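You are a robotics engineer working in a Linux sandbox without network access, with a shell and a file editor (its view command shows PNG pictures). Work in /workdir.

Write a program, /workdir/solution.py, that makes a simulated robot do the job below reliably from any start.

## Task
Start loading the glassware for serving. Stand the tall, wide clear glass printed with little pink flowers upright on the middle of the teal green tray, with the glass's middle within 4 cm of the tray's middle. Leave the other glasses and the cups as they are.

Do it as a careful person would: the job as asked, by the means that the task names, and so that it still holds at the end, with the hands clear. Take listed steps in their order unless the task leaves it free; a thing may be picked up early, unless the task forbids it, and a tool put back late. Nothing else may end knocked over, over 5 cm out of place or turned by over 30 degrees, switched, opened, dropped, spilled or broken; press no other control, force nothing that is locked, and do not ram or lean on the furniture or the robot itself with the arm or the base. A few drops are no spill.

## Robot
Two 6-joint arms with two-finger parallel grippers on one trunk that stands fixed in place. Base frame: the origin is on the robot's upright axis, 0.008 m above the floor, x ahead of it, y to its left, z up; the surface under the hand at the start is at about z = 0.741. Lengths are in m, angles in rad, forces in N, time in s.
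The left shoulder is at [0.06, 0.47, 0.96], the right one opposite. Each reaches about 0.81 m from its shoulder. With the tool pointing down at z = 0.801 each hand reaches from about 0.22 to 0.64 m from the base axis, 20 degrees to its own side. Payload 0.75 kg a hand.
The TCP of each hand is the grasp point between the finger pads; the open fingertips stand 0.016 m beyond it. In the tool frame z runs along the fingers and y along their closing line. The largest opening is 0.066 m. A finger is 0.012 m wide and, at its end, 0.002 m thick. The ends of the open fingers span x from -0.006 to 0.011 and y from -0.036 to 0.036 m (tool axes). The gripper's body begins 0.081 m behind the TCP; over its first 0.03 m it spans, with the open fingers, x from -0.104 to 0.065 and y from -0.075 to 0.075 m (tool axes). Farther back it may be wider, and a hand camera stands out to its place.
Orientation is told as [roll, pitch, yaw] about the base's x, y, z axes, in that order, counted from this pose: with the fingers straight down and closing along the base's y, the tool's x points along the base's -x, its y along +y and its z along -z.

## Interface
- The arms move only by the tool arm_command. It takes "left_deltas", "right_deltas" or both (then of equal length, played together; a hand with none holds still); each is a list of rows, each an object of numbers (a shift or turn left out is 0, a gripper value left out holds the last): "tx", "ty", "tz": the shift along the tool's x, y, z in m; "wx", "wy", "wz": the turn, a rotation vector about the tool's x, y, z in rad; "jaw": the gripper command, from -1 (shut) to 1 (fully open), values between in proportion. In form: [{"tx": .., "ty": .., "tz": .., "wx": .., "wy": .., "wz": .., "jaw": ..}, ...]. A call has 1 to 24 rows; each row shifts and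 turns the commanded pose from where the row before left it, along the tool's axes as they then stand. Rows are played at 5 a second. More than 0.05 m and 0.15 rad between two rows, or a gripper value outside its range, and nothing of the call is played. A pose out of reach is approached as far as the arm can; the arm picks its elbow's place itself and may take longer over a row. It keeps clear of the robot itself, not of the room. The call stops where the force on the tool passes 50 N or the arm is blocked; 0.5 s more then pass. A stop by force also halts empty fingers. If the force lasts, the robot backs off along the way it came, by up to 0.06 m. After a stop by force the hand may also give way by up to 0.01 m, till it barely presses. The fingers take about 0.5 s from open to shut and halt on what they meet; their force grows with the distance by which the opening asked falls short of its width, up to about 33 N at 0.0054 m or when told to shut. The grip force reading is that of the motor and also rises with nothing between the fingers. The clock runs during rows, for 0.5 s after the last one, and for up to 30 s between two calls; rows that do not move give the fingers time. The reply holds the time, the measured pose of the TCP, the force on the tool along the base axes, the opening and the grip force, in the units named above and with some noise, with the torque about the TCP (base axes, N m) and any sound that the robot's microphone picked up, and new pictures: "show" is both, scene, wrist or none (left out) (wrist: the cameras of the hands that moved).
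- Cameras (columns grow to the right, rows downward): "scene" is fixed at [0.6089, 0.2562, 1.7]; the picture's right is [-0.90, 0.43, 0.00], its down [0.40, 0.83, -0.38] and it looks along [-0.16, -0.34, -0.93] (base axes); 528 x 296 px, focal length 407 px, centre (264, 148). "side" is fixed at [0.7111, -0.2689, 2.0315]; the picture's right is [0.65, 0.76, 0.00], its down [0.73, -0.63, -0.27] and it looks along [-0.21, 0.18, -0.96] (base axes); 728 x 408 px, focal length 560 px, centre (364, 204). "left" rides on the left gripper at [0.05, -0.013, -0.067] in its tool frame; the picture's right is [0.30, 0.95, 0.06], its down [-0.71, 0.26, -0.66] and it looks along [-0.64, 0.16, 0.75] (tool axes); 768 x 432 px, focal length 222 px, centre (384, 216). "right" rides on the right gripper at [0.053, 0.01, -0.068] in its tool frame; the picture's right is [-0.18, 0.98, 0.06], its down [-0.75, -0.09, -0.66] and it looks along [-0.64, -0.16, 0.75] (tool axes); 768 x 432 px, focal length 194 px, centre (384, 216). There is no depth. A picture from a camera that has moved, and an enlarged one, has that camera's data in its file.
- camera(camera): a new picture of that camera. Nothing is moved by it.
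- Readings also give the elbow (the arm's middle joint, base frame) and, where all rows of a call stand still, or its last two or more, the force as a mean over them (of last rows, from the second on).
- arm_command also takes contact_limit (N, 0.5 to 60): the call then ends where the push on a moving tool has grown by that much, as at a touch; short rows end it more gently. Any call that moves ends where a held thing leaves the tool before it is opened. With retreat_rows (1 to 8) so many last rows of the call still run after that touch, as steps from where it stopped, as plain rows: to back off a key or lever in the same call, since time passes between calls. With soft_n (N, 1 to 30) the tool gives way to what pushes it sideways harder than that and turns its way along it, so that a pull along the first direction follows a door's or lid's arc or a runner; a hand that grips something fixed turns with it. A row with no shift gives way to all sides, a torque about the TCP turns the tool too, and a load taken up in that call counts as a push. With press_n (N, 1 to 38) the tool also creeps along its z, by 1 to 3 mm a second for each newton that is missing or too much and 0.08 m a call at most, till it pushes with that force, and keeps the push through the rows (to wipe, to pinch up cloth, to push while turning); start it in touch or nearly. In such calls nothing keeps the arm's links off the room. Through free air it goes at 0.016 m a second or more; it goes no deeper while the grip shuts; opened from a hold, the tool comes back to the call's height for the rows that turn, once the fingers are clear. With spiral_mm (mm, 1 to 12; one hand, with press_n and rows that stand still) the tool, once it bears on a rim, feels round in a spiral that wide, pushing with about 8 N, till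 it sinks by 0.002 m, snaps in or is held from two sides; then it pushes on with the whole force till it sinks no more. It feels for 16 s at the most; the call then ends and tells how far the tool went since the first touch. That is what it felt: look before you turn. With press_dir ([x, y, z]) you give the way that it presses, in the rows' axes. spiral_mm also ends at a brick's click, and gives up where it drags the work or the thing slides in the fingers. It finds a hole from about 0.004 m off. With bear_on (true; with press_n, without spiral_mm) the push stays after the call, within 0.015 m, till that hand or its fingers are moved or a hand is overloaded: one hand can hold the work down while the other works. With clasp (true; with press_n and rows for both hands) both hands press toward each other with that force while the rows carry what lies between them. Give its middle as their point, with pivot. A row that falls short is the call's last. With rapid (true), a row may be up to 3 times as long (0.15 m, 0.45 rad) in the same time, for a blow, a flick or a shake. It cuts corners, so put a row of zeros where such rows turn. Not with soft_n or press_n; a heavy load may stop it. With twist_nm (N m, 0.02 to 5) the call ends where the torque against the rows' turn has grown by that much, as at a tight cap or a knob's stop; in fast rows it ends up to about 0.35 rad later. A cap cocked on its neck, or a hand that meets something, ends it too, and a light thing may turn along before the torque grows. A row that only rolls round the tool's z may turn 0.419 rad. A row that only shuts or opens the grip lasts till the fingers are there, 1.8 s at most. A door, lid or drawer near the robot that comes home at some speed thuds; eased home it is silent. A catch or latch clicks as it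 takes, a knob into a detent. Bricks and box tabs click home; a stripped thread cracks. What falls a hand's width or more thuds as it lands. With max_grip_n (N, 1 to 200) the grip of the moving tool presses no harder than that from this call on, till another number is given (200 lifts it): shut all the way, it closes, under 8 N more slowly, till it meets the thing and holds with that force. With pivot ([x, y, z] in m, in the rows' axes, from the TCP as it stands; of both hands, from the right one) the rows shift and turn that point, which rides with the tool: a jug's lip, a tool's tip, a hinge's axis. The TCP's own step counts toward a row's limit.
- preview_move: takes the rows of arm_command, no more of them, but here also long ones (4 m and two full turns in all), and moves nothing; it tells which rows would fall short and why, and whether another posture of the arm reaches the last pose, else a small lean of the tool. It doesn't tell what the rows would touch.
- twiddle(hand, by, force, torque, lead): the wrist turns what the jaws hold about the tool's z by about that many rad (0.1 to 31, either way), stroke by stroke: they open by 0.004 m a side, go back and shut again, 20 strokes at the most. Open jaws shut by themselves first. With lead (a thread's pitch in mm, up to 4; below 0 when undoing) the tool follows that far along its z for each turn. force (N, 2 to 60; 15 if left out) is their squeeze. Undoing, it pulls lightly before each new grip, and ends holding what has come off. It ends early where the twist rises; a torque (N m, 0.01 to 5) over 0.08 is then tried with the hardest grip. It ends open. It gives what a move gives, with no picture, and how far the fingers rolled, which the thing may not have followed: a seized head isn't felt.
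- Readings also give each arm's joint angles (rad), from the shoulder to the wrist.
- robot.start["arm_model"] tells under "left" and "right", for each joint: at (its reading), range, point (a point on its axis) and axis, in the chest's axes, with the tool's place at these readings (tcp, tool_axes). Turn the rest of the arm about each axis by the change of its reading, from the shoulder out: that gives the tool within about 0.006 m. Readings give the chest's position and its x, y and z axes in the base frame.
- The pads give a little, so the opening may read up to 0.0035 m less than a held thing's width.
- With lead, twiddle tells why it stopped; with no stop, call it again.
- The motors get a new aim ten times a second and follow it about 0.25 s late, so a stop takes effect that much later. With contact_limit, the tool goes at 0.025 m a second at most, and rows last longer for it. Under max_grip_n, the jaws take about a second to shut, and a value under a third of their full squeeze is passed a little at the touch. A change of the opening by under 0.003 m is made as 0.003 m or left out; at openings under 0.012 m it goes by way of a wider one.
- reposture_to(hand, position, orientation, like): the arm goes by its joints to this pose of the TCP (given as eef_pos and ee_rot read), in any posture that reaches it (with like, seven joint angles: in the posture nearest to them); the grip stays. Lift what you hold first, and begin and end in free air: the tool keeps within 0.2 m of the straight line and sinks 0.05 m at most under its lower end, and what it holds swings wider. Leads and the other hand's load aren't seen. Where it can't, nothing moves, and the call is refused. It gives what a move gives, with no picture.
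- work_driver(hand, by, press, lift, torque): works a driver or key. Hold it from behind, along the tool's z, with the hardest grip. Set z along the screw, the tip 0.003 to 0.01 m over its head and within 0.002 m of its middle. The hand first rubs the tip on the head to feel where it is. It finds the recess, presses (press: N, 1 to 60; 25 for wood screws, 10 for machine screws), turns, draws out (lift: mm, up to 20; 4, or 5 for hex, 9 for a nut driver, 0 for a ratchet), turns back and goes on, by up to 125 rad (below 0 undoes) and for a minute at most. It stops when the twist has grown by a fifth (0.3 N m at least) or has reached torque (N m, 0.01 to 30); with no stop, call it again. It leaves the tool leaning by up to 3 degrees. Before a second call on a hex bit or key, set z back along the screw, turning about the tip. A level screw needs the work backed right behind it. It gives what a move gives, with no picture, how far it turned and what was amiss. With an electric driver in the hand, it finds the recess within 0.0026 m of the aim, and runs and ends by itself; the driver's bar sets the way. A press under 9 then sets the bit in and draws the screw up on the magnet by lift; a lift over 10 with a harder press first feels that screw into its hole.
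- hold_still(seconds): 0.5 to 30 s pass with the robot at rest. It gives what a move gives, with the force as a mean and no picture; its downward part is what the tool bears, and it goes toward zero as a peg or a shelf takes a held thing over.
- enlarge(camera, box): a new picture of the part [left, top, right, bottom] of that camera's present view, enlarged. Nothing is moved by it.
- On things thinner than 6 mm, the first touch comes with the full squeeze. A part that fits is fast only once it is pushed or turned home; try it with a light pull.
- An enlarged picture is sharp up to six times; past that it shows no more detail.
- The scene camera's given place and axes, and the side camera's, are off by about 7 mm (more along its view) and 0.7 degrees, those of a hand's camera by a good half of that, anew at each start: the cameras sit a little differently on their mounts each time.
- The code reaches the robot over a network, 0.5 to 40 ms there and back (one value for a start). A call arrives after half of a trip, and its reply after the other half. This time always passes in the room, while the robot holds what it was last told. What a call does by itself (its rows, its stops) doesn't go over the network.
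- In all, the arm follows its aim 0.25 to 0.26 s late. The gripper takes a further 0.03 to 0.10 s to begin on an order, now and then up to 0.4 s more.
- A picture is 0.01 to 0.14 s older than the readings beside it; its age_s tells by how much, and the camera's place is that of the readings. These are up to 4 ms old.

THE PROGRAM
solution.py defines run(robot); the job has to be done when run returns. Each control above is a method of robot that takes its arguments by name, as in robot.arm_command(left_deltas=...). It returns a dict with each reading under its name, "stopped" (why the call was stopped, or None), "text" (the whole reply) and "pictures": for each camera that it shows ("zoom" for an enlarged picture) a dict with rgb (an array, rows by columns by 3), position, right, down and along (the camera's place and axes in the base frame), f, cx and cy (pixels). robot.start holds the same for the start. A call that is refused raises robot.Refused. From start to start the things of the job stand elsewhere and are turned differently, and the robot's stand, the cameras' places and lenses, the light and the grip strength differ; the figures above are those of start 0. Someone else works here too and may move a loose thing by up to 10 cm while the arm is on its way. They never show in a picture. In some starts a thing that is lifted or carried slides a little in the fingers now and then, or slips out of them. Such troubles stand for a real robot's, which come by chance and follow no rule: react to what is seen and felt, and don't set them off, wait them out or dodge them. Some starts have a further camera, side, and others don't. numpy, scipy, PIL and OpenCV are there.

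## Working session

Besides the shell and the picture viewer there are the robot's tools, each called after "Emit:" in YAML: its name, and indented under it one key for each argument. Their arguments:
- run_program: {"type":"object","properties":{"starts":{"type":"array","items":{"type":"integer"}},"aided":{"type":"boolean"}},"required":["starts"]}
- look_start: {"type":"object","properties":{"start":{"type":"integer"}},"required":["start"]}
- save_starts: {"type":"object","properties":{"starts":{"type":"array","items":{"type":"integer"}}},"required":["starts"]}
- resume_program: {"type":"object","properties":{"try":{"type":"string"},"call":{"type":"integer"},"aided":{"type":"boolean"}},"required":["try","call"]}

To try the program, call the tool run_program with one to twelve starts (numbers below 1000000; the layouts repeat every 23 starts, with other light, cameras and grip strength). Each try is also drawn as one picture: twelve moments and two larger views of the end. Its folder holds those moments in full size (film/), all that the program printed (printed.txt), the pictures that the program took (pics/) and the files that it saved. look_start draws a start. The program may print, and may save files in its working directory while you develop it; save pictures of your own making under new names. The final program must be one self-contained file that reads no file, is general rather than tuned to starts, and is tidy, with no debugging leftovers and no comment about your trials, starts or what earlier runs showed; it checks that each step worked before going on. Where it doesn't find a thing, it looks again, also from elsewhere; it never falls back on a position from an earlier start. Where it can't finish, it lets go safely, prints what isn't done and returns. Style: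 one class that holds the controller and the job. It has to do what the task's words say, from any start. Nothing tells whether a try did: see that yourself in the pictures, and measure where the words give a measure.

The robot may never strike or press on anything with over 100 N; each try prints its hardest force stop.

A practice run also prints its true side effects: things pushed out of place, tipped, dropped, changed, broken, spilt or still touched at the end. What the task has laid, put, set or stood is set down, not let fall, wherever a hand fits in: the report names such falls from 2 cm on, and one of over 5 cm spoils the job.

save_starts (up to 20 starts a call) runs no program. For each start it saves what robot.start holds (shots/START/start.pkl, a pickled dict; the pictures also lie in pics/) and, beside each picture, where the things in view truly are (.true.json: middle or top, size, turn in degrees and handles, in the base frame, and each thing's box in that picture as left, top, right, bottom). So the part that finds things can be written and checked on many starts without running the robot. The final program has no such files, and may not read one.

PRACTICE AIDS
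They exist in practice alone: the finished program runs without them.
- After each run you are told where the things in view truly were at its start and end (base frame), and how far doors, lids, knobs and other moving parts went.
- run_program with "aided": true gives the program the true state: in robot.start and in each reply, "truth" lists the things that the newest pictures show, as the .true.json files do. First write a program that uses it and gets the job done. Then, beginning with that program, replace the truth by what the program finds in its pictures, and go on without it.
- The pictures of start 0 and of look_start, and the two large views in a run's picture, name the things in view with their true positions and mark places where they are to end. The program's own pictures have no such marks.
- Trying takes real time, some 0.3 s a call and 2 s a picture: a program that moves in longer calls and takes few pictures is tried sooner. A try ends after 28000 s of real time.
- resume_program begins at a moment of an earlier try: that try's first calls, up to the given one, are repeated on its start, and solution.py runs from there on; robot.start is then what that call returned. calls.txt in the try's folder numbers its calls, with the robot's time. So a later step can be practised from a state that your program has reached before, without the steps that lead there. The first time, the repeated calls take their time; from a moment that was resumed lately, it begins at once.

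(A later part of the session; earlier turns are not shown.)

```bash
cd /workdir && cat dev/control.py
```

```text
def rescaled(view, ring, factor):
    """The ring that gives the same image from `factor` times as far."""
    return Record(**{**vars(ring), "radius": ring.radius * factor,
                     "centre": view["position"] + factor * (ring.centre - view["position"])})


def standing(view, ring, floor):
    """The ring moved along its line of sight till its glass stands at this height."""
    above = view["position"][2]
    return rescaled(view, ring, (above - floor) / (above - ring.centre[2] + GLASS_HEIGHT * ring.radius))


# ---------------------------------------------------------------- the hand

HANDS = ("left", "right")
ATTEMPTS = 8
SEARCHES = 3                               # so many vain searches in a row end the job
TOOL_DOWN = np.diag([-1.0, 1.0, -1.0])
TIP = np.array([0.0035, 0.0, 0.016])       # midway between the fingertips, in the tool's axes
CREEP = 0.004                              # the length of the slowest rows
JAW_WIDE = 0.2                             # the jaw command for going over the wall
FIXED_SLACK, HAND_SLACK = 0.002, 0.06      # how far a level ring may seem tilted to each kind of camera

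# How far a rim may be from where it is expected: along the tool's x, y and z, and turned about its x and y.
STANDING = (0.004, 0.004, 0.004, 0.03, 0.03)
SETTLING = (0.004, 0.003, 0.002, 0.06, 0.07)
HELD = (0.002, 0.001, 0.002, 0.02, 0.03)
SLIDING = (0.008, 0.0015, 0.015, 0.04, 0.15)


def tool_axes(heading, lean=0.0, roll=0.0):
    """The tool with its fingers leaning from straight down toward the heading, rolled to its left."""
    return Rotation.from_euler("yxz", [-lean, roll, heading]).as_matrix() @ TOOL_DOWN


def pinch_pose(centre, radius, side, heading, lean, depth):
    """The tool's pose with its fingers `depth` down the wall of a glass, which is to its left (1) or right (-1)."""
    axes = tool_axes(heading, lean, side * TAPER)
    below = depth / 2 * np.cos(lean)
    wall = centre - below * UP - side * (radius - TAPER * below - 0.001) * compass(heading + np.pi / 2)
    return wall - axes @ (TIP - [0, 0, depth / 2]), axes


def finger_edges(opening):
    """The outline of the fingers' ends as their camera sees it: short strokes in the tool's axes."""
    far, near = TIP + [-0.005, opening / 2, 0], TIP + [0.005, opening / 2, 0]
    edges = (np.linspace(far + [-0.0055, 0, -0.035], far, 13), np.linspace(far, near, 5),
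             np.linspace(near + [0, 0.002, 0], near + [0.007, 0.008, -0.025], 13))
    return np.vstack([np.stack([edge[:-1], edge[1:]], 1) * [1, side, 1] for edge in edges for side in (-1, 1)])


def true_eye(view, opening):
    """Where a hand's camera must sit to show the fingers as this view does; all in the tool's axes."""
    grey = np.log(view["rgb"].astype(np.float32).mean(2) + 10)
    slopes = [ndimage.gaussian_filter(grey, 1.2, order=order) for order in ((0, 1), (1, 0))]
    offset = np.zeros(3)
    for span, count in ((0.011, 23), (0.0015, 11)):
        offsets = offset + np.array(list(product(np.linspace(-span, span, count), repeat=3)))
        ends = project(view, finger_edges(opening) - offsets[:, None, None])
        along = unit(ends[:, :, 1] - ends[:, :, 0])
        gx, gy = (ndimage.map_coordinates(slope, ends.mean(2).T[::-1], order=1).T for slope in slopes)
        contrast = np.tanh(8 * np.abs(gx * along[..., 1] - gy * along[..., 0])).mean(1)
        offset = offsets[np.argmax(contrast - 300 * norm(offsets) ** 2)]
    return view["position"] + offset


def hang(axes, rim):
    """From the TCP to the middle of the held glass's foot, but level with its lowest edge."""
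    foot = np.split(glass_outline(rim), 2)[1] @ axes.T
    return np.array([*foot[:, :2].mean(0), foot[:, 2].min()])


def hand_spheres(eye):
    """The gripper as spheres (x, y, z, radius) in the tool's axes."""
    spheres = [(*(eye + [0.005, 0, -0.007]), 0.013), (-0.08, 0, -0.11, 0.035)]
    spheres += [(0, y, -0.1, 0.032) for y in (-0.05, 0, 0.05)]
    for side in (-1, 1):
        spheres += [(0.003, side * 0.021, 0.011, 0.006), (0.003, side * 0.022, -0.01, 0.011),
                    (0.003, side * 0.025, -0.03, 0.016), (0.02, side * 0.03, -0.052, 0.014),
                    (-0.014, side * 0.03, -0.052, 0.014)]
    return np.array(spheres)


def clearance(spheres, cylinders):
    """The least gap between spheres and upright cylinders (x, y, top, radius)."""
    aside = norm(spheres[:, None, :2] - cylinders[:, :2]) - cylinders[:, 3]
    above = spheres[:, None, 2] - cylinders[:, 2]
    gaps = np.hypot(np.maximum(aside, 0), np.maximum(above, 0)) + np.minimum(np.maximum(aside, above), 0)
    return np.min(gaps - spheres[:, 3:], initial=1.0)


def lack(value, wanted):
    return np.maximum(wanted - value, 0)


def eased(count):
    """Shares of a move, for about `count` rows at full speed, that begin and end gently."""
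    t = np.linspace(0, 1, max(1, int(np.ceil(1.5 * count))) + 1)[1:]
    return t * t * (3 - 2 * t)


class GlassServer:
    """Stands the flowered glass on the middle of the teal tray. A step that fails raises RuntimeError."""

    def __init__(self, robot):
        self.robot = robot
        self.readings = robot.start
        self.model = robot.start["arm_model"]
        self.chest = np.array(robot.start["chest position"])
        self.fixed = {name: view for name, view in robot.start["pictures"].items() if name not in HANDS}
        self.shoulder = {hand: self.chest + self.model[hand]["point"][1] for hand in HANDS}
        points = np.array(self.model["left"]["point"])
        self.upper_arm, self.forearm = norm(points[3] - points[1]), norm(points[5] - points[3])
        self.hand_length = norm(self.model["left"]["tcp"] - points[5])
        self.eye = {hand: self.find_eye(hand, robot.start["pictures"][hand]) for hand in HANDS}
        self.lead = {hand: np.zeros(7) for hand in HANDS}
        self.plans_tried = []
        self.left_at = None
        self.choosy = True

    # ------------------------------------------------------------ the arms

    def pose(self, hand):
        axes = Rotation.from_euler("xyz", self.readings[hand + "_ee_rot"]).as_matrix() @ TOOL_DOWN
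        return np.array(self.readings[hand + "_eef_pos"]), axes

    def in_tool(self, hand, point):
        place, axes = self.pose(hand)
        return (point - place) @ axes

    def forward(self, hand, joints):
        """The tool's place and axes at these joint angles, and their Jacobian."""
        model = self.model[hand]
        rotation, shift, axes, points = np.eye(3), self.chest, [], []
        for axis, point, angle in zip(np.array(model["axis"]), np.array(model["point"]), joints - model["at"]):
            axes.append(rotation @ axis)
            points.append(rotation @ point + shift)
            rotation = rotation @ turn(axis * angle)
            shift = points[-1] - rotation @ point
        place = rotation @ model["tcp"] + shift
        tool = Rotation.from_matrix(rotation @ np.array(model["tool_axes"]).T).as_matrix()
        return place, tool, np.hstack([np.cross(axes, place - np.array(points)), axes]).T

    def inverse(self, hand, pose, joints):
        """The joint angles near the given ones that reach a pose."""
        joints = np.array(joints, float)
        least, most = np.array(self.model[hand]["range"]).T
        least[3] = 0.3
        for _ in range(20):
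            place, axes, jacobian = self.forward(hand, joints)
            miss = np.r_[pose[0] - place, turn_of(pose[1] @ axes.T)]
            if norm(miss) < 1e-5:
                break
            step = np.linalg.solve(jacobian.T @ jacobian + 1e-5 * np.eye(7), jacobian.T @ miss)
            joints = np.clip(joints + step / max(1, norm(step) / 0.2), least, most)
        return joints

    def joints(self, hand):
        return self.inverse(hand, self.pose(hand), self.readings[hand + "_joint angles"])

    def bearing(self, hand, point):
        x, y, _ = point - self.shoulder[hand]
        return np.arctan2(y, x)

    def wrist(self, pose):
        return pose[0] - self.hand_length * pose[1][:, 2]

    def elbow(self, hand, wrist):
        reach = norm(wrist - self.shoulder[hand])
        cosine = (self.upper_arm ** 2 + reach ** 2 - self.forearm ** 2) / (2 * self.upper_arm * reach)
        rise = np.arcsin((wrist - self.shoulder[hand])[2] / reach) + np.arccos(np.clip(cosine, -1, 1))
        return self.shoulder[hand] + self.upper_arm * (np.cos(rise) * compass(self.bearing(hand, wrist))
                                                       + np.sin(rise) * UP)

    def spare_reach(self, hand, pose):
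        """How much farther out than this pose the arm could bear the glass; below zero where it falls short."""
        x, y, height = self.wrist(pose) - self.shoulder[hand]
        length, lowest_elbow = self.upper_arm + self.forearm, self.upper_arm * compass(0.21)
        if height > 0.042:
            limit = np.sqrt(max((0.99 * length) ** 2 - height ** 2, 0))
        else:
            limit = lowest_elbow[0] + np.sqrt(max(self.forearm ** 2 - (height - lowest_elbow[1]) ** 2, 0))
        return min(min(limit, 0.975 * length) - np.hypot(x, y), np.hypot(x, y) - 0.17)

    def dead_band(self, hand, place):
        """How far each joint's aim has to lead it before friction lets it move."""
        return np.array([0.002, 0.008 + 0.022 * norm((place - self.shoulder[hand])[:2]), 0, 0.007, 0.003, 0.005, 0.003])

    def rows(self, hand, poses, stride):
        """The rows that take the hand through these poses, the joints' angles then and their aims' lead."""
        joints, lead = self.joints(hand), self.lead[hand]
        place, axes, _ = self.forward(hand, joints + lead)
        rows = []
        for pose in poses:
            before, joints = joints, self.inverse(hand, pose, joints)
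            band = self.dead_band(hand, pose[0])
            lead = np.clip(np.clip(lead, -band, band) + 8 * (joints - before), -band, band)
            aim, aim_axes, _ = self.forward(hand, joints + lead)
            shift, twist = aim - place, turn_of(axes.T @ aim_axes)
            parts = int(max(norm(shift) / stride, norm(twist) / 0.145)) + 1
            for _ in range(parts):
                values = np.r_[shift @ axes, twist] / parts
                rows.append(dict(zip(("tx", "ty", "tz", "wx", "wy", "wz"), values.tolist())))
                axes = axes @ turn(twist / parts)
            place = aim
        return rows, joints, lead

    def follow(self, hand, poses, jaw=None, pressing=False, stride=0.048):
        """Moves the hand through these poses, in rows no longer than `stride`; only when pressing may it stay behind."""
        before = self.joints(hand)
        rows, joints, lead = self.rows(hand, poses, stride)
        if jaw is not None:
            rows[0]["jaw"] = jaw
        for first in range(0, len(rows), 24):
            self.readings = self.robot.arm_command(**{hand + "_deltas": rows[first:first + 24]})
            stopped = self.readings["stopped"]
            if stopped:
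                self.lead[hand] = np.zeros(7)
                if "force" not in stopped or self.joints(hand)[3] > 0.9 or stride <= CREEP:
                    raise RuntimeError(f"the {hand} arm was {stopped}")
                # With the elbow nearly straight, the joints' friction alone can read as a great force.
                reached = np.argmin([norm(pose[0] - self.pose(hand)[0]) for pose in poses])
                return self.follow(hand, poses[reached:], jaw, pressing, CREEP)
        after, band = self.joints(hand), self.dead_band(hand, poses[-1][0])
        # A joint that has followed its aim rests at the edge of its dead band; one that is held back lags farther.
        lag = joints + lead - after
        followed = (np.sign(lead) * (after - before) > 0.004) & (np.abs(lead) > 0.9 * band)
        held_back = pressing | (np.abs(joints - after) > 0.035) & (np.abs(after - before) < 0.025)
        self.lead[hand] = np.select([held_back, followed], [lag, lead], np.clip(lag, -band, band))
        if not pressing and norm(self.pose(hand)[0] - poses[-1][0]) > 0.04:
            raise RuntimeError(f"the {hand} hand didn't get where it was sent")

    def line(self, hand, place, axes=None, step=0.015, **options):
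        """Moves the hand straight to a pose."""
        start, start_axes = self.pose(hand)
        twist = np.zeros(3) if axes is None else turn_of(axes @ start_axes.T)
        self.follow(hand, [(start + t * (place - start), turn(t * twist) @ start_axes)
                           for t in eased(max(norm(place - start), norm(twist) / 5) / step)], **options)

    def swing(self, hand, place, axes, **options):
        """Moves the hand to a pose in an arc about its shoulder."""
        ends = []
        for pose in (self.pose(hand), (place, axes)):
            wrist = self.wrist(pose)
            bearing = self.bearing(hand, wrist)
            ends += [np.array([bearing, norm((wrist - self.shoulder[hand])[:2]), wrist[2]]),
                     turn(-bearing * UP) @ pose[1]]
        change, twist = ends[2] - ends[0], turn_of(ends[3] @ ends[1].T)
        poses = []
        for t in eased(max((0.6 * abs(change[0]) + norm(change[1:]) + 0.2 * norm(twist)) / 0.055,
                           (abs(change[0]) + norm(twist)) / 0.16)):
            bearing, out, height = ends[0] + t * change
            now = turn(bearing * UP) @ turn(t * twist) @ ends[1]
            wrist = self.shoulder[hand] * [1, 1, 0] + out * compass(bearing) + height * UP
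            poses.append((wrist + self.hand_length * now[:, 2], now))
        self.follow(hand, poses, **options)

    def set_jaw(self, hand, *jaws):
        self.readings = self.robot.arm_command(**{hand + "_deltas": [{"jaw": jaw} for jaw in jaws]})

    def bend_elbow(self, hand):
        """Under rows a straight elbow may fold the wrong way, so such an arm is first bent by its joints."""
        joints = np.array(self.readings[hand + "_joint angles"])
        if joints[3] < 0.4:
            joints += (0.8 - joints[3]) * np.array([0, -0.55, 0, 1, 0, -0.45, 0])
            place, axes, _ = self.forward(hand, joints)
            self.readings = self.robot.reposture_to(
                hand=hand, position=place.tolist(), like=joints.tolist(),
                orientation=Rotation.from_matrix(axes @ TOOL_DOWN).as_euler("xyz").tolist())
            self.lead[hand] = np.zeros(7)

    def park(self, hand):
        """Draws the arm up and back to where it hides least from the fixed cameras; the job can go on without that."""
        across, down = (grid.ravel() for grid in np.meshgrid(np.linspace(-0.8, 0.8, 13), np.linspace(-0.9, 0.9, 9)))
        weights = np.exp(-3 * across ** 2 - down ** 2)

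        def parked(bearing):
            return self.shoulder[hand] + 0.2 * compass(bearing) + 0.12 * UP, tool_axes(bearing)

        def cost(bearing):
            place, axes = parked(bearing)
            wrist = self.wrist((place, axes))
            elbow = self.elbow(hand, wrist)
            arm = np.vstack([np.linspace(self.shoulder[hand], elbow, 5), np.linspace(elbow, wrist, 5),
< truncated lines 287-501 >
...* abs(twist)
                        - 30 * depth + 0.03 * self.plans_tried.count((hand, side, lean)) ** 3)
                plans.append(Record(cost=cost, hand=hand, side=side, lean=lean, depth=depth, heading=heading,
                                    veer=last[ends.argmin()] - heading, gap=gap, room=room, eye=eye_height, spare=spares[ends.argmin()]))
        if not plans:
            raise RuntimeError("the flowered glass is out of reach")
        plan = min(plans, key=lambda plan: plan.cost)
        self.plans_tried.append((plan.hand, plan.side, plan.lean))
        return plan

    def plan_route(self, scene, way):
        """A smooth level route for the glass, as shifts from its place, and the height to carry it at."""
        others = self.neighbours(scene)
        wanted = np.minimum(norm(others[:, :2]) - others[:, 3] - scene.radius, 0.02)
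        t = np.linspace(0, 1, 60)[:, None]
        routes = []
        for bend in [way / 2] + [far * compass(angle) for far in (0.08, 0.16, 0.25)
                                 for angle in np.radians(np.arange(0, 360, 15))]:
            route = 2 * t * (1 - t) * bend + t * t * way
            gaps = (norm(route[:, None, :2] - others[:, :2]) - others[:, 3] - scene.radius).min(0)
            cost = 20 * np.max(wanted - gaps, initial=0) + norm(np.diff(route, axis=0)).sum()
            routes.append((cost, route, others[gaps < np.minimum(wanted - 0.003, 0.008)]))
        _, route, in_the_way = min(routes, key=lambda entry: entry[0])
        over = np.max(in_the_way[:, 2] + GLASS_HEIGHT * scene.radius, initial=0)
        return route, max(over, TRAY_LIP * scene.tray.length) + 0.024

    # ------------------------------------------------------------ taking the glass

    def hand_view(self, hand):
        """A new picture of the hand's camera, with the camera's data in the tool's axes."""
        return turned(self.look(hand), self.pose(hand)[1].T, self.eye[hand])

    def approach(self, scene, plan):
        """Brings the hand over the glass, and gives its rim as the hand's camera finds it, in the tool's axes."""
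        self.park(*set(HANDS) - {plan.hand})
        place, axes = pinch_pose(scene.centre, scene.radius, plan.side, plan.heading, plan.lean, plan.depth)
        self.swing(plan.hand, place + axes @ [-0.01, 0, -0.1 - plan.depth], axes, jaw=JAW_WIDE)
        view = self.look(plan.hand)
        glass, rings = self.find_glass(view, scene.centre, 0.08, scene.radius, 0.3, 2)
        # From straight above the flowers may be too faint to count; then the rim's size and place have to tell.
        glass = glass or next((ring for ring in rings if ring.cover > 0.6 and norm(ring.centre - scene.centre) < 0.04
                               and abs(ring.radius / scene.radius - 1) < 0.15), None)
        if not glass:
            raise RuntimeError("the hand's camera doesn't find the flowered glass where it stood")
        # Each view tells the rim's distance in radii, so the radius is what makes them meet.
        seen = [(view["position"], glass)] + [(sight.view["position"], sight.glass) for sight in scene.sights]
        eyes = np.array([eye for eye, _ in seen])
        sightlines = np.array([(ring.centre - eye) @ tilt_to(ring.normal) / ring.radius for eye, ring in seen])
        spread = sightlines - sightlines.mean(0)
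        met = -(spread * (eyes - eyes.mean(0))).sum() / max((spread ** 2).sum(), 1e-9)
        radius = np.average([met, scene.radius], weights=[(spread ** 2).sum() / 0.01 ** 2, 1 / 0.001 ** 2])
        if norm(eyes[0] + radius * sightlines[0] - scene.centre) > 0.04 or self.glass_moved(scene):
            raise RuntimeError("the flowered glass has been moved")
        glass = rescaled(view, glass, radius / glass.radius)
        return Record(centre=self.in_tool(plan.hand, glass.centre), normal=glass.normal @ self.pose(plan.hand)[1],
                      radius=radius)

    def straddle(self, plan, rim):
        """Guides the open fingers over the wall; gives the rim as last seen and how the readings are tilted."""
        hand, ups = plan.hand, []
        for back in (plan.depth + 0.045, plan.depth + 0.012, 0.01, 0.0, 0.0, 0.0, None):
            place, axes = self.pose(hand)
            ups.append(axes @ rim.normal)
            error = tilt_to(np.mean(ups[:3], 0))
            centre = place + error.T @ axes @ rim.centre
            aim, aim_axes = pinch_pose(centre, rim.radius, plan.side, plan.heading, plan.lean, plan.depth)
            if norm((aim - place) @ aim_axes * [1, 1.4, 0.8]) < (0.009 if back is None else 0.004):
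                return Record(hand=hand, rim=rim, error=error, veer=0.0, trail=[], stalled=False)
            if back is None:
                raise RuntimeError("the fingers don't get to the glass's wall")
            inward = 0.004 * plan.side * (back > plan.depth)
            self.line(hand, aim + aim_axes @ [0, inward, -back], error @ aim_axes, step=0.008 + 0.12 * back)
            place, axes = self.pose(hand)
            axes = error.T @ axes
            rim = expected = Record(centre=(centre - place) @ axes, normal=UP @ axes, radius=rim.radius)
            # Seen nearly edge-on, the rim tells less than the arm's readings do.
            if (self.eye[hand] - rim.centre) @ rim.normal > 0.03:
                rim = track_ring(self.hand_view(hand), expected, STANDING)
                if rim.cover < 0.27 or norm(rim.centre - expected.centre) > 0.012:
                    raise RuntimeError("the glass's rim isn't where it was")

    def holding(self, hand):
        return 0.0008 < self.readings[hand + "_opening"] < 0.015

    def pinch(self, grip):
        """Shuts the fingers on the wall and sees how the glass has settled between them."""
        self.set_jaw(grip.hand, -0.2, -0.5, -0.7, -0.85, -1)
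        if not self.holding(grip.hand):
            raise RuntimeError("the fingers haven't got the glass's wall")
        rim, aside = grip.rim, np.sign(grip.rim.centre) * [0, 1, 0]
        expected = Record(centre=rim.centre * [1, 0, 1] + (rim.radius - WALL) * aside, radius=rim.radius,
                          normal=unit(unit(rim.normal * [1, 0, 1]) + TAPER * aside), cover=0.3)
        rim = track_ring(self.hand_view(grip.hand), expected, SETTLING)
        grip.rim = grip.seat = rim if rim.cover > 0.22 else expected
        place, axes = self.pose(grip.hand)
        grip.axes = grip.error.T @ axes
        grip.stood = np.array([*(place + grip.axes @ grip.rim.centre)[:2], self.foot(grip)[2]])

    def watch(self, grip):
        """Sees how the glass now hangs in the fingers, and seeks its rim farther out if it has left its seat."""
        if not self.holding(grip.hand):
            raise RuntimeError("the glass has slipped out of the fingers")
        view = self.hand_view(grip.hand)
        grip.rim = near = track_ring(view, grip.seat, HELD)
        if near.cover < 0.6 * grip.seat.cover:
            slid = track_ring(view, grip.seat, SLIDING, 20000)
            if (slid.cover > max(0.27, 1.5 * near.cover)
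                    and grip.seat.centre[2] - 0.004 < slid.centre[2] < TIP[2] + 0.012):
                grip.seat = slid
            grip.rim = grip.seat

    # ------------------------------------------------------------ carrying the glass

    def foot(self, grip):
        place, axes = self.pose(grip.hand)
        return place + hang(grip.error.T @ axes, grip.rim)

    def reach_shift(self, grip, pose):
        """How far outward, or inward if below zero, a pose has to go for the arm to bear the glass there."""
        hand, wrist = grip.hand, self.wrist(pose)
        shift = min(0, *(self.spare_reach(hand, (pose[0] + rise * UP, pose[1])) for rise in (-0.045, 0.015)))
        if grip.stalled:
            elbow = self.elbow(hand, self.wrist(self.pose(hand)))
            elbow_out, wrist_out = norm((np.array([elbow, wrist]) - self.shoulder[hand])[:, :2])
            forearm_out = np.sqrt(max(self.forearm ** 2 - (wrist - elbow)[2] ** 2, 0))
            shift = np.clip(elbow_out + forearm_out - wrist_out, shift, 0.03)
        return shift

    def carrying_pose(self, grip, foot, veer):
        """The pose that holds the glass upright with its foot here, turned by `veer` from how it was taken.

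        At the end of its reach the hand leans a little, or stays short.
        """
        def pose(axes):
            return foot - hang(axes, grip.rim), grip.error @ axes

        axes, outward = turn(veer * UP) @ grip.axes, compass(self.bearing(grip.hand, foot))
        tilt = turn_of(tilt_to(axes @ grip.rim.normal))
        axes = turn(-unit(tilt) * np.clip(norm(tilt) - 0.03, 0, 0.25)) @ axes
        lean = np.clip(self.reach_shift(grip, pose(axes)) / (self.wrist(pose(axes)) - foot)[2], -0.1, 0.06)
        place, axes = pose(turn(lean * np.cross(UP, outward)) @ axes)
        return place + self.reach_shift(grip, (place, axes)) * outward, axes

    def hoist(self, grip, foot, least_depth=-np.inf):
        """Raises the glass till its foot is here, making up for what it slides in the fingers."""
        hand = grip.hand
        for _ in range(5):
            was, wanted = self.pose(hand), (foot - self.foot(grip))[2]
            if wanted < 0.007:
                return
            with suppress(RuntimeError):
                self.line(hand, *self.carrying_pose(grip, foot, grip.veer), step=0.006, stride=0.0065)
            # Stretched far out, the shoulder may not raise the load. The elbow then has to do the lifting.
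            grip.stalled |= self.pose(hand)[0][2] - was[0][2] < 0.3 * wanted and self.spare_reach(hand, was) < 0.05
            self.watch(grip)
            if (TIP - grip.rim.centre)[2] < least_depth:
                raise RuntimeError("the glass has slid toward the fingertips and needs a new grip")
        raise RuntimeError("the glass doesn't come up")

    def convey(self, grip, route, veer):
        """Carries the glass's foot along a level route, turning it to `veer`, and stops to look every hand's width."""
        lengths = np.r_[0, np.cumsum(norm(np.diff(route, axis=0)))]
        legs = int(lengths[-1] / 0.11) + 1
        turning = (veer - grip.veer) / legs
        for leg in range(legs):
            shares = np.r_[0, eased(max(lengths[-1] / legs / 0.022, abs(turning) / 0.08, 3))]
            feet = np.stack([np.interp((leg + shares) / legs * lengths[-1], lengths, axis) for axis in route.T], 1)
            self.hoist(grip, feet[0])
            poses = [self.carrying_pose(grip, foot, grip.veer + t * turning) for t, foot in zip(shares, feet)]
            place, axes = self.pose(grip.hand)
            shift, twist = place - poses[0][0], turn_of(axes @ poses[0][1].T)
            grip.trail.append(feet[0])
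            self.follow(grip.hand, [(pose[0] + (1 - t) * shift, turn((1 - t) * twist) @ pose[1])
                                    for t, pose in zip(shares[1:], poses[1:])])
            grip.veer += turning
            self.watch(grip)

    def carry(self, scene, plan, grip):
        """Lifts the glass clear of the tray's lip and takes it over the tray's middle, where that is by then."""
        shift = self.tray_shift(scene)
        shift *= norm(shift) > 0.02
        route, lift = self.plan_route(scene, scene.way + shift)
        route += grip.stood + lift * UP
        self.hoist(grip, route[0], least_depth=0.6 * (TIP - grip.rim.centre)[2] if self.choosy else 0.006)
        self.convey(grip, route, plan.veer)
        shift = self.tray_shift(scene) - shift
        if norm(shift) > 0.02:
            self.convey(grip, np.array([route[-1], route[-1] + shift]), plan.veer)
        grip.trail.clear()

    def carry_back(self, grip):
        """If the glass is still on its way, takes it back the way it came."""
        if grip.trail and self.holding(grip.hand):
            self.convey(grip, np.array([[*self.foot(grip)[:2], grip.trail[0][2]], *grip.trail[::-1]]), 0.0)

    def set_down(self, scene, grip):
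        """If the glass is held, lowers it till the arm no longer follows, then takes the push off it."""
        hand = grip.hand
        if not self.holding(hand):
            return
        aim, axes = self.pose(hand)
        self.line(hand, aim - max(self.foot(grip)[2] - grip.stood[2] - 0.018, 0) * UP, step=0.008)
        aim[2] = self.pose(hand)[0][2]
        heights = []
        for _ in range(20):
            aim = aim - 0.004 * UP
            self.follow(hand, [(aim, axes)], pressing=True)
            heights.append(self.pose(hand)[0][2])
            if len(heights) > 2 and heights[-1] - aim[2] > 0.011 and heights[-3] - heights[-1] < 0.004:
                break
        else:
            raise RuntimeError("nothing bears the glass")
        self.follow(hand, [(self.pose(hand)[0] + 0.0005 * UP, self.pose(hand)[1])])
        self.left_at = Record(centre=scene.centre + (self.foot(grip) - grip.stood) * [1, 1, 0], radius=scene.radius)

    def let_go(self, hand):
        """Opens the fingers gently and draws them up out of the glass."""
        if self.readings[hand + "_opening"] < 0.015:
            self.set_jaw(hand, -0.75, -0.6, -0.45, -0.3, -0.1, JAW_WIDE, JAW_WIDE)
        place, axes = self.pose(hand)
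        self.line(hand, place + 0.06 * unit(UP - 2 * axes[:, 2]), step=0.012)
        place, axes = self.pose(hand)
        self.line(hand, place - 0.06 * axes[:, 2], step=0.025)

    # ------------------------------------------------------------ the job

    def move_glass(self, scene):
        """Takes the glass to the tray's middle. If that fails on the way, it is stood back in its place."""
        plan = self.plan_pinch(scene)
        rim = self.approach(scene, plan)
        with ExitStack() as come_what_may:
            come_what_may.callback(self.let_go, plan.hand)
            grip = self.straddle(plan, rim)
            self.pinch(grip)
            come_what_may.callback(self.set_down, scene, grip)
            come_what_may.callback(self.carry_back, grip)
            self.carry(scene, plan, grip)

    def serve(self):
        """Looks, and moves the glass, till it is seen to stand in its place."""
        unseen = 0
        for attempt in range(ATTEMPTS + 1):
            self.choosy = attempt < ATTEMPTS - 2
            try:
                unseen += 1
                scene = self.survey()
                unseen = 0
                if norm(scene.way) < (0.027 if self.choosy else 0.035):
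                    print(f"The flowered glass stands {100 * norm(scene.way):.1f} cm from the teal tray's middle.")
                    return
                if attempt < ATTEMPTS:
                    self.move_glass(scene)
            except (RuntimeError, self.robot.Refused) as trouble:
                print(f"Setback: {trouble}.")
                if unseen == SEARCHES:
                    break
        for hand in HANDS:
            self.park(hand)
        print("Not done: the flowered glass isn't seen standing on the middle of the teal tray.")


def run(robot):
    GlassServer(robot).serve()
```

```bash
cd /workdir && sed -n 283,505p dev/control.py
```

```text
            place, axes = parked(bearing)
            wrist = self.wrist((place, axes))
            elbow = self.elbow(hand, wrist)
            arm = np.vstack([np.linspace(self.shoulder[hand], elbow, 5), np.linspace(elbow, wrist, 5),
                             np.linspace(wrist, place, 4), place + axes @ [-0.07, 0, -0.1]])
            total = 0.05 * abs(bearing - self.bearing(hand, self.pose(hand)[0]))
            for view in self.fixed.values():
                sight = unit(rays(view, (np.stack([across, down], 1) + 1) * [view["cx"], view["cy"]]))
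                offsets = arm - view["position"]
                gaps = (offsets ** 2).sum(1) - np.maximum(sight @ offsets.T, 0) ** 2
                total += 3 * np.average(gaps.min(1) < 0.07 ** 2, weights=weights)
                total += 10 * max(0, 0.2 - norm(offsets).min())
            return total

        outward = np.sign(self.shoulder[hand][1])
        pose = parked(min(outward * np.radians(np.arange(-60, 91, 15)), key=cost))
        if norm(pose[0] - self.pose(hand)[0]) > 0.03:
            try:
                self.bend_elbow(hand)
                self.swing(hand, *pose)
            except (RuntimeError, self.robot.Refused) as trouble:
                print(f"The {hand} arm isn't drawn back: {trouble}.")

    # ------------------------------------------------------------ looking

    def find_eye(self, hand, view):
        view = turned(view, self.pose(hand)[1].T, self.in_tool(hand, view["position"]))
        return true_eye(view, self.readings[hand + "_opening"])

    def look(self, camera):
        view = self.robot.camera(camera=camera)["pictures"][camera]
        view = {**view, "name": camera, "cast": colour_cast(view["rgb"]), "slack": FIXED_SLACK}
        if camera in HANDS:
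            place, axes = self.pose(camera)
            view.update(position=place + axes @ self.eye[camera], slack=HAND_SLACK)
        return view

    def close_up(self, view, points):
        """An enlarged picture of the part of a view that holds these points."""
        size = np.array(view["rgb"].shape[1::-1])
        pixels = np.clip(project(view, points), 0, size)
        half = size / 2 * np.clip(1.3 * (np.ptp(pixels, axis=0) / size).max(), 1 / 6, 0.9)
        middle = np.clip((pixels.min(0) + pixels.max(0)) / 2, half, size - half)
        left, top, right, bottom = box = np.r_[middle - half, middle + half].round().astype(int).tolist()
        zoom = self.robot.enlarge(camera=view["name"], box=box)["pictures"]["zoom"]
        part = view["rgb"][top:bottom, left:right]
        change = chroma(cv2.resize(zoom["rgb"], part.shape[1::-1], interpolation=cv2.INTER_AREA)) - chroma(part)
        bright = part[..., 1] >= np.median(part[..., 1])
        return {**view, **{key: zoom[key] for key in ("rgb", "f", "cx", "cy")},
                "cast": view["cast"] + np.median(change[bright], 0)}

    def find_glass(self, view, spot, span, radius, spread, tries):
        """Looks closely at the wide rims near a spot; gives the flowered one, or None, and all the rims."""
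        radii = ((0.75 - spread) * radius, (1.05 + spread) * radius)
        rings = find_rings(view, spot, span, radii)
        rings.sort(key=lambda ring: 0.4 * abs(ring.radius / radius - 1) / spread - 0.6 * ring.cover)
        for ring in [ring for ring in rings if ring.radius > (1 - spread) * radius][:tries]:
            zoom = self.close_up(view, glass_outline(ring))
            glass = flowered(zoom, find_rings(zoom, ring.centre, 0.11, radii, 25))
            if glass and abs(glass.radius / radius - 1) < spread:
                return glass, rings
        return None, rings

    def sight(self, view, tray):
        """What one view shows of the glasses round the tray, in that camera's own measure."""
        radius, table = GLASS_RADIUS * tray.length, tray.centre[2] - TRAY_LIP * tray.length
        spot = np.array([*tray.centre[:2], table + GLASS_HEIGHT * radius])
        glass, rings = self.find_glass(view, spot, 0.55, radius, 0.2 if view["name"] in HANDS else 0.13, 4)
        if glass and view["name"] in HANDS:
            # The hand is some degrees off its readings; a standing rim tells where level is.
            view, eye = turned(view, tilt_to(glass.normal).T), view["position"]
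            glass = Record(**{**vars(glass), "normal": UP, "centre": eye + (glass.centre - eye) @ tilt_to(glass.normal)})
            rings = find_rings({**view, "slack": 0.02}, spot, 0.55, (0.55 * radius, 1.25 * radius))
        return Record(view=view, tray=tray, table=table, rings=rings, glass=glass and standing(view, glass, table))

    def lookouts(self, spots):
        """Views by the hands' cameras of these spots, one after the other."""
        for spot in spots:
            hand, other = sorted(HANDS, key=lambda name: norm(spot - self.shoulder[name]))
            self.park(other)
            bearing = self.bearing(hand, spot)
            out = np.clip(norm((spot - self.shoulder[hand])[:2]) + 0.02, 0.25, 0.46)
            place = self.shoulder[hand] * [1, 1, 0] + out * compass(bearing) + min(spot[2] + 0.3, 1.05) * UP
            away = norm((spot - self.shoulder[hand])[:2]) - out + 0.05
            lean = np.clip(np.arctan2(away, place[2] + 0.02 - spot[2]) - 0.2, -0.15, 0.8)
            self.swing(hand, place + 0.17 * np.sin(lean) * compass(bearing), tool_axes(bearing, 0.75 * lean), jaw=1)
            yield self.look(hand)

    def find_trays(self):
        """The fixed cameras' views, each with the tray as it shows it, or None."""
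        return [(view, find_tray(view)) for view in map(self.look, self.fixed)]

    def seek_tray(self):
        """Looks for the tray with the hands' cameras, round where the fixed ones look."""
        middle = np.mean([on_plane(view, [view["cx"], 1.2 * view["cy"]], 0.74 * UP) for view in self.fixed.values()], 0)
        for view in self.lookouts([middle, *(middle + 0.2 * compass([0, 2.1, 4.2]))]):
            tray = find_tray(view)
            if tray and tray.cover > 0.65:
                return tray
        raise RuntimeError("the teal tray isn't to be seen")

    def seek_glass(self, tray, guesses):
        """Looks for the flowered glass with the hands' cameras, first at the guesses, then round the tray."""
        table = tray.centre - TRAY_LIP * tray.length * UP
        toward = np.arctan2(-table[1], -table[0])
        spots = [np.array([*guess.centre[:2], table[2]]) for guess in guesses]
        for view in self.lookouts([*spots, *(table + 0.3 * compass(toward + np.array([0.5, -0.3, 1.2, -1.1]))), table]):
            sight = self.sight(view, tray)
            if sight.glass:
                return sight
        raise RuntimeError("no upright flowered glass is to be seen")

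    @staticmethod
    def pick_out(sights, centre, radius):
        """In the views that don't show the flowers, takes the rim of this size at this place for the glass's."""
        for sight in sights:
            rims = [standing(sight.view, ring, sight.table) for ring in sight.rings if ring.cover > 0.55]
            rims = [rim for rim in rims if norm(rim.centre - centre) < 0.05 and abs(rim.radius / radius - 1) < 0.1]
            sight.glass = sight.glass or max(rims, key=lambda rim: rim.cover, default=None)
        return [sight for sight in sights if sight.glass and norm(sight.glass.centre - centre) < 0.055]

    def survey(self):
        """With the arms drawn back, finds the glass, its neighbours and the way from it to the tray's middle."""
        for hand in HANDS:
            self.park(hand)
        seen = self.find_trays()
        tray = max((own for _, own in seen if own), key=lambda own: own.cover, default=None) or self.seek_tray()
        views = [self.sight(view, own or tray) for view, own in seen]
        known = max((sight.glass for sight in views if sight.glass), key=lambda rim: rim.flowers, default=self.left_at)
        sights = known and self.pick_out(views, known.centre, known.radius)
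        if not sights:
            close = self.seek_glass(tray, [ring for sight in views for ring in sight.rings[:1]][:1])
            sights = self.pick_out(views, close.glass.centre, close.glass.radius) or [close]
        sights.sort(key=lambda sight: unit(sight.glass.centre - sight.view["position"])[2])
        weights = [sight.tray.cover ** 4 * unit(sight.glass.centre - sight.view["position"])[2] ** 2
                   for sight in sights]
        return Record(sights=sights, tray=tray,
                      centre=np.average([sight.glass.centre for sight in sights], 0, weights),
                      radius=np.average([sight.glass.radius for sight in sights], 0, weights),
                      way=np.average([sight.tray.centre - sight.glass.centre for sight in sights], 0, weights)
                      * [1, 1, 0])

    def glass_moved(self, scene):
        """Whether a fixed camera now plainly shows the glass beside the place where it was."""
        for sight in scene.sights:
            if sight.view["name"] in self.fixed:
                was = sight.glass
                rings = find_rings(self.look(sight.view["name"]), was.centre, 0.05, (0.9 * was.radius, 1.1 * was.radius), 8)
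                if rings and rings[0].cover > 0.55:
                    return norm(rings[0].centre - was.centre) > 0.01
        return False

    def tray_shift(self, scene):
        """How far the fixed cameras now show the tray from where it was."""
        shifts = []
        for sight in scene.sights:
            tray = sight.view["name"] in self.fixed and find_tray(self.look(sight.view["name"]))
            if tray and tray.cover > 0.55 and abs(tray.length / sight.tray.length - 1) < 0.05:
                now = on_plane(sight.view, project(sight.view, tray.centre), sight.tray.centre)
                shifts.append(now - sight.tray.centre)
        return min(shifts, key=norm, default=np.zeros(3))

    @staticmethod
    def neighbours(scene):
        """The other glasses as cylinders (x, y, top, radius), counted from the middle of the wanted one's rim.

        Where two views agree on a rim, that tells its height; else it is taken to be both tall and short.
        """
        tops = np.linspace(0.45, -1.2, 12) * scene.radius

        def readings(sight, ring):
            above = sight.view["position"][2]
            rings = [rescaled(sight.view, ring, (above - sight.glass.centre[2] - top) / (above - ring.centre[2]))
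                     for top in tops]
            return np.array([[*(ring.centre - sight.glass.centre), ring.radius] for ring in rings])

        elsewhere = [readings(sight, ring) for sight in scene.sights[1:] for ring in sight.rings if ring.cover > 0.5]
        cylinders = []
        for ring in scene.sights[0].rings:
            mine = readings(scene.sights[0], ring)
            misfit = np.min([norm((mine - other) * [1, 1, 1, 3]) for other in elsewhere] + [np.ones(len(tops))], 0)
            if misfit.min() < 0.012:
                cylinders += list(mine[misfit < misfit.min() + 0.002])
            elif ring.cover > 0.6:
                cylinders += list(mine[[1, 5, 10]])
        cylinders = np.reshape(cylinders, (-1, 4))
        return cylinders[norm(cylinders[:, :2]) > cylinders[:, 3] + scene.radius - 0.004]

    # ------------------------------------------------------------ planning

    def plan_pinch(self, scene):
        """Picks the hand, the side of the wall, the lean, the depth and the headings at both ends of the carry."""
        others = self.neighbours(scene) + [*scene.centre, 0]
        goal = scene.centre + scene.way
        twists = np.radians(np.arange(-90, 91, 10))
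        plans = []
        for hand, side, lean, depth in product(HANDS, (1, -1), np.radians(np.arange(0, 41, 5)), (0.024, 0.03, 0.036)):
            spheres = hand_spheres(self.eye[hand])

            def pose(centre, heading):
                return pinch_pose(centre, scene.radius, side, heading, lean, depth)

            def spare(centre, heading):
                place, axes = pose(centre, heading)
                return min(self.spare_reach(hand, (place + rise * UP, axes)) for rise in (-0.01, 0.05))

            last = self.bearing(hand, goal) + twists
            spares = np.array([spare(goal, heading) for heading in last])
            for twist in twists:
                heading = self.bearing(hand, scene.centre) + twist
                room = spare(scene.centre, heading)
                if room < -0.003:
                    continue
                place, axes = pose(scene.centre, heading)
                gap = clearance(np.c_[place + spheres[:, :3] @ axes.T, spheres[:, 3]], others)
                ends = 0.2 * np.abs(last - heading) + 8 * lack(spares, 0.01) + 60 * lack(spares, -0.025)
                eye_height = (place + axes @ self.eye[hand] - scene.centre)[2]
                cost = (ends.min() + 15 * lack(gap, 0.03) + 100 * lack(gap, 0.012) + 40 * lack(eye_height, 0.017)
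                        + 12 * lack(room, 0.03) + 25 * lack(room, 0.015) + 3 * lean ** 2 + 0.15 * abs(twist)
                        - 30 * depth + 0.03 * self.plans_tried.count((hand, side, lean)) ** 3)
                plans.append(Record(cost=cost, hand=hand, side=side, lean=lean, depth=depth, heading=heading,
                                    veer=last[ends.argmin()] - heading, gap=gap, room=room, eye=eye_height, spare=spares[ends.argmin()]))
        if not plans:
```

Emit:
run_program:
  starts: [39,48,32,38,43,56]
  aided: true

```text
start 39: the program ran to its end; ended at 91 s after 59 calls; force stops 0; side effects: none; picture: runs/022_start39/film.png
truly, at the start (base frame, m): floral glass middle [0.379, -0.042, 0.814], turned 13.0 degrees; tray green top [0.618, 0.136, 0.749], turned 86.0 degrees; slim glass middle [0.365, -0.128, 0.82], turned -23.0 degrees; plain highball glass middle [0.316, 0.043, 0.818], turned -23.0 degrees; faceted glass middle [0.363, -0.202, 0.809], turned 52.0 degrees; short glass middle [0.391, 0.186, 0.792], turned 102.0 degrees; short glass middle [0.359, 0.114, 0.792], turned 102.0 degrees; short glass middle [0.379, 0.317, 0.792], turned 112.0 degrees; plastic cup middle [0.32, -0.286, 0.797], turned -108.0 degrees; mint plastic cup middle [0.423, -0.303, 0.797], turned -113.0 degrees; dimpled glass middle [0.483, 0.349, 0.789], turned 102.0 degrees; short glass middle [0.32, 0.423, 0.792], turned 88.0 degrees; dimpled glass middle [0.466, 0.445, 0.789], turned 102.0 degrees; tray middle [0.604, -0.146, 0.756], turned 86.0 degrees; pale grey plastic cup middle [0.49, -0.349, 0.797], turned 87.0 degrees; dimpled glass middle [0.589, 0.353, 0.789], turned 27.0 degrees
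truly, at the end (base frame, m): floral glass middle [0.618, 0.11, 0.818], turned 6.0 degrees; tray green top [0.618, 0.136, 0.749], turned 86.0 degrees; slim glass middle [0.365, -0.128, 0.82], turned -23.0 degrees; faceted glass middle [0.363, -0.202, 0.809], turned 52.0 degrees; plain highball glass middle [0.316, 0.043, 0.818], turned -23.0 degrees; short glass middle [0.359, 0.114, 0.792], turned 102.0 degrees; short glass middle [0.32, 0.423, 0.792], turned 88.0 degrees; mint plastic cup middle [0.423, -0.303, 0.797], turned -113.0 degrees; plastic cup middle [0.32, -0.286, 0.797], turned -108.0 degrees; dimpled glass middle [0.409, 0.534, 0.789], turned 77.0 degrees; tray middle [0.604, -0.146, 0.756], turned 86.0 degrees; coaster middle [0.294, 0.652, 0.748], turned 96.0 degrees; short glass middle [0.391, 0.186, 0.792], turned 102.0 degrees; pale grey plastic cup middle [0.49, -0.349, 0.797], turned 87.0 degrees; water jug middle [0.328, 0.79, 0.839], turned 57.0 degrees; dimpled glass middle [0.466, 0.445, 0.789], turned 102.0 degrees
fake mode 0
The flowered glass stands 0.7 cm from the teal tray's middle.

start 48: the program ran to its end; ended at 82 s after 56 calls; force stops 0; side effects: none; picture: runs/022_start48/film.png
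truly, at the start (base frame, m): floral glass middle [0.421, -0.048, 0.779], turned 35.0 degrees; tray green top [0.648, 0.128, 0.716], turned 89.0 degrees; slim glass middle [0.386, -0.13, 0.784], turned -18.0 degrees; plain highball glass middle [0.357, 0.026, 0.783], turned -21.0 degrees; faceted glass middle [0.412, -0.21, 0.774], turned 54.0 degrees; short glass middle [0.425, 0.168, 0.758], turned 104.0 degrees; short glass middle [0.338, 0.132, 0.758], turned 130.0 degrees; short glass middle [0.371, 0.283, 0.758], turned 66.0 degrees; plastic cup middle [0.355, -0.296, 0.763], turned -153.0 degrees; short glass middle [0.348, 0.389, 0.758], turned 65.0 degrees; dimpled glass middle [0.508, 0.33, 0.755], turned 104.0 degrees; mint plastic cup middle [0.474, -0.307, 0.763], turned -111.0 degrees; dimpled glass middle [0.487, 0.422, 0.755], turned 104.0 degrees; plastic cup middle [0.442, -0.397, 0.763], turned -71.0 degrees; dimpled glass middle [0.613, 0.327, 0.755], turned 26.0 degrees; pale grey plastic cup middle [0.542, -0.349, 0.763], turned 89.0 degrees
truly, at the end (base frame, m): floral glass middle [0.641, 0.105, 0.783], turned 25.0 degrees; tray green top [0.648, 0.128, 0.716], turned 89.0 degrees; plain highball glass middle [0.357, 0.026, 0.783], turned -21.0 degrees; short glass middle [0.425, 0.168, 0.758], turned 104.0 degrees; short glass middle [0.338, 0.132, 0.758], turned 130.0 degrees; short glass middle [0.371, 0.283, 0.758], turned 66.0 degrees; dimpled glass middle [0.508, 0.33, 0.755], turned 104.0 degrees; slim glass middle [0.386, -0.13, 0.784], turned -18.0 degrees; plastic cup middle [0.355, -0.296, 0.763], turned -153.0 degrees; tray middle [0.648, 0.128, 0.723], turned 89.0 degrees; dimpled glass middle [0.613, 0.327, 0.755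], turned 26.0 degrees; short glass middle [0.348, 0.389, 0.758], turned 65.0 degrees; dimpled glass middle [0.487, 0.422, 0.755], turned 104.0 degrees; faceted glass middle [0.412, -0.21, 0.774], turned 54.0 degrees; plastic cup middle [0.442, -0.397, 0.763], turned -71.0 degrees
fake mode 0
The flowered glass stands 1.4 cm from the teal tray's middle.

start 32: the program ran to its end; ended at 122 s after 82 calls; force stops 0; side effects: none; picture: runs/022_start32/film.png
truly, at the start (base frame, m): floral glass middle [0.372, -0.035, 0.815], turned 25.0 degrees; tray green top [0.626, 0.145, 0.754], turned 88.0 degrees; slim glass middle [0.371, -0.131, 0.821], turned -22.0 degrees; plain highball glass middle [0.318, 0.041, 0.82], turned -22.0 degrees; short glass middle [0.385, 0.199, 0.795], turned 87.0 degrees; faceted glass middle [0.372, -0.206, 0.811], turned 53.0 degrees; short glass middle [0.373, 0.312, 0.795], turned 107.0 degrees; short glass middle [0.359, 0.114, 0.795], turned 103.0 degrees; dimpled glass middle [0.478, 0.355, 0.792], turned 103.0 degrees; plastic cup middle [0.302, -0.313, 0.801], turned -72.0 degrees; short glass middle [0.303, 0.438, 0.795], turned 114.0 degrees; mint plastic cup middle [0.424, -0.3, 0.801], turned -90.0 degrees; dimpled glass middle [0.457, 0.452, 0.792], turned 103.0 degrees; dimpled glass middle [0.585, 0.363, 0.792], turned 28.0 degrees; tray middle [0.626, 0.145, 0.761], turned 88.0 degrees; plastic cup middle [0.401, -0.401, 0.801], turned -72.0 degrees
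truly, at the end (base frame, m): floral glass middle [0.61, 0.157, 0.82], turned 40.0 degrees; tray green top [0.626, 0.145, 0.754], turned 88.0 degrees; short glass middle [0.303, 0.438, 0.795], turned 114.0 degrees; plastic cup middle [0.302, -0.313, 0.801], turned -72.0 degrees; dimpled glass middle [0.398, 0.541, 0.792], turned 78.0 degrees; short glass middle [0.373, 0.312, 0.795], turned 107.0 degrees; dimpled glass middle [0.457, 0.452, 0.792], turned 103.0 degrees; faceted glass middle [0.372, -0.206, 0.811], turned 53.0 degrees; coaster middle [0.278, 0.656, 0.753], turned 97.0 degrees; plastic cup middle [0.401, -0.401, 0.801], turned -72.0 degrees; mint plastic cup middle [0.424, -0.3, 0.801], turned -90.0 degrees; slim glass middle [0.371, -0.131, 0.821], turned -22.0 degrees; dimpled glass middle [0.478, 0.355, 0.792], turned 103.0 degrees; dimpled glass middle [0.5, 0.552, 0.792], turned 53.0 degrees; water jug middle [0.309, 0.798, 0.84], turned 58.0 degrees; coaster middle [0.423, 0.656, 0.753], turned 88.0 degrees
fake mode 1
Setback: the glass has slipped out of the fingers.
The flowered glass stands 2.2 cm from the teal tray's middle.

start 38: the program ran to its end; ended at 80 s after 54 calls; force stops 0; side effects: none; picture: runs/022_start38/film.png
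truly, at the start (base frame, m): floral glass middle [0.367, 0.226, 0.721], turned 68.0 degrees; tray green top [0.39, 0.498, 0.663], turned 136.0 degrees; short glass middle [0.25, 0.304, 0.702], turned 151.0 degrees; short glass middle [0.187, 0.375, 0.702], turned 178.0 degrees; plain highball glass middle [0.273, 0.233, 0.725], turned 26.0 degrees; slim glass middle [0.418, 0.165, 0.726], turned 26.0 degrees; tray middle [0.39, 0.498, 0.669], turned 136.0 degrees; faceted glass middle [0.467, 0.121, 0.717], turned 101.0 degrees; dimpled glass middle [0.164, 0.526, 0.699], turned 151.0 degrees; plastic cup middle [0.511, 0.015, 0.707], turned -72.0 degrees; dimpled glass middle [0.223, 0.6, 0.699], turned 76.0 degrees; dimpled glass middle [0.294, 0.67, 0.699], turned 126.0 degrees; mint plastic cup middle [0.571, 0.102, 0.707], turned -64.0 degrees; tray middle [0.57, 0.317, 0.669], turned 135.0 degrees; dimpled glass middle [0.151, 0.663, 0.699], turned 151.0 degrees; plastic cup middle [0.612, 0.023, 0.707], turned -24.0 degrees
truly, at the end (base frame, m): floral glass middle [0.392, 0.498, 0.725], turned 68.0 degrees; tray green top [0.39, 0.498, 0.663], turned 136.0 degrees; dimpled glass middle [0.048, 0.658, 0.699], turned 101.0 degrees; dimpled glass middle [0.151, 0.663, 0.699], turned 151.0 degrees; dimpled glass middle [0.217, 0.738, 0.699], turned 151.0 degrees; dimpled glass middle [0.164, 0.526, 0.699], turned 151.0 degrees; dimpled glass middle [0.223, 0.6, 0.699], turned 76.0 degrees; teaspoon middle [0.077, 0.774, 0.666], turned -135.0 degrees; dimpled glass middle [0.294, 0.67, 0.699], turned 126.0 degrees
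fake mode 1
The flowered glass stands 0.3 cm from the teal tray's middle.

start 43: the program ran to its end; ended at 115 s after 90 calls; force stops 0; side effects: none; picture: runs/022_start43/film.png
truly, at the start (base frame, m): floral glass middle [0.385, -0.072, 0.797], turned 27.0 degrees; tray green top [0.625, 0.127, 0.736], turned 92.0 degrees; slim glass middle [0.392, -0.161, 0.803], turned -18.0 degrees; short glass middle [0.344, 0.085, 0.777], turned 55.0 degrees; plain highball glass middle [0.33, 0.004, 0.801], turned -18.0 degrees; short glass middle [0.388, 0.178, 0.777], turned 83.0 degrees; faceted glass middle [0.397, -0.234, 0.793], turned 57.0 degrees; short glass middle [0.36, 0.277, 0.777], turned 75.0 degrees; dimpled glass middle [0.468, 0.321, 0.774], turned 107.0 degrees; plastic cup middle [0.337, -0.351, 0.782], turned -137.0 degrees; short glass middle [0.299, 0.388, 0.777], turned 122.0 degrees; mint plastic cup middle [0.465, -0.329, 0.782], turned -108.0 degrees; dimpled glass middle [0.442, 0.415, 0.774], turned 107.0 degrees; pale grey plastic cup middle [0.536, -0.369, 0.782], turned 92.0 degrees; tray middle [0.625, 0.127, 0.743], turned 92.0 degrees; plastic cup middle [0.437, -0.423, 0.782], turned -68.0 degrees
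truly, at the end (base frame, m): floral glass middle [0.628, 0.124, 0.801], turned 55.0 degrees; tray green top [0.627, 0.123, 0.736], turned 92.0 degrees; short glass middle [0.299, 0.388, 0.777], turned 122.0 degrees; plastic cup middle [0.337, -0.351, 0.782], turned -137.0 degrees; dimpled glass middle [0.378, 0.498, 0.774], turned 82.0 degrees; short glass middle [0.36, 0.277, 0.777], turned 75.0 degrees; dimpled glass middle [0.442, 0.415, 0.774], turned 107.0 degrees; faceted glass middle [0.397, -0.234, 0.793], turned 57.0 degrees; slim glass middle [0.392, -0.161, 0.803], turned -18.0 degrees; plastic cup middle [0.437, -0.423, 0.782], turned -68.0 degrees; dimpled glass middle [0.468, 0.321, 0.774], turned 107.0 degrees; coaster middle [0.254, 0.604, 0.735], turned 101.0 degrees; dimpled glass middle [0.477, 0.515, 0.774], turned 57.0 degrees; mint plastic cup middle [0.465, -0.329, 0.782], turned -108.0 degrees; short glass middle [0.388, 0.178, 0.777], turned 83.0 degrees; water jug middle [0.275, 0.744, 0.825], turned 62.0 degrees
fake mode 2
The flowered glass stands 0.3 cm from the teal tray's middle.

start 56: the program ran to its end; ended at 127 s after 93 calls; force stops 0; side effects: none; picture: runs/022_start56/film.png
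truly, at the start (base frame, m): floral glass middle [0.387, 0.183, 0.715], turned 73.0 degrees; tray green top [0.427, 0.454, 0.658], turned 132.0 degrees; slim glass middle [0.418, 0.109, 0.721], turned 42.0 degrees; plain highball glass middle [0.3, 0.202, 0.719], turned 23.0 degrees; short glass middle [0.231, 0.336, 0.696], turned 138.0 degrees; short glass middle [0.28, 0.273, 0.696], turned 148.0 degrees; faceted glass middle [0.486, 0.08, 0.711], turned 98.0 degrees; dimpled glass middle [0.206, 0.499, 0.693], turned 148.0 degrees; short glass middle [0.15, 0.428, 0.696], turned 148.0 degrees; tray middle [0.427, 0.454, 0.664], turned 132.0 degrees; dimpled glass middle [0.269, 0.57, 0.693], turned 73.0 degrees; plastic cup middle [0.531, -0.007, 0.699], turned -66.0 degrees; dimpled glass middle [0.134, 0.547, 0.693], turned 148.0 degrees; mint plastic cup middle [0.589, 0.055, 0.699], turned -67.0 degrees; dimpled glass middle [0.202, 0.636, 0.693], turned 148.0 degrees; dimpled glass middle [0.367, 0.678, 0.693], turned 80.0 degrees
truly, at the end (base frame, m): floral glass middle [0.426, 0.455, 0.719], turned 68.0 degrees; tray green top [0.427, 0.454, 0.658], turned 132.0 degrees; dimpled glass middle [0.202, 0.636, 0.693], turned 148.0 degrees; dimpled glass middle [0.098, 0.637, 0.693], turned 98.0 degrees; dimpled glass middle [0.134, 0.547, 0.693], turned 148.0 degrees; dimpled glass middle [0.271, 0.707, 0.693], turned 148.0 degrees; dimpled glass middle [0.269, 0.57, 0.693], turned 73.0 degrees; dimpled glass middle [0.206, 0.499, 0.693], turned 148.0 degrees; teaspoon middle [0.134, 0.751, 0.66], turned -138.0 degrees; dimpled glass middle [0.367, 0.678, 0.693], turned 80.0 degrees; short glass middle [0.15, 0.428, 0.696], turned 148.0 degrees
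fake mode 2
The flowered glass stands 0.1 cm from the teal tray's middle.
```

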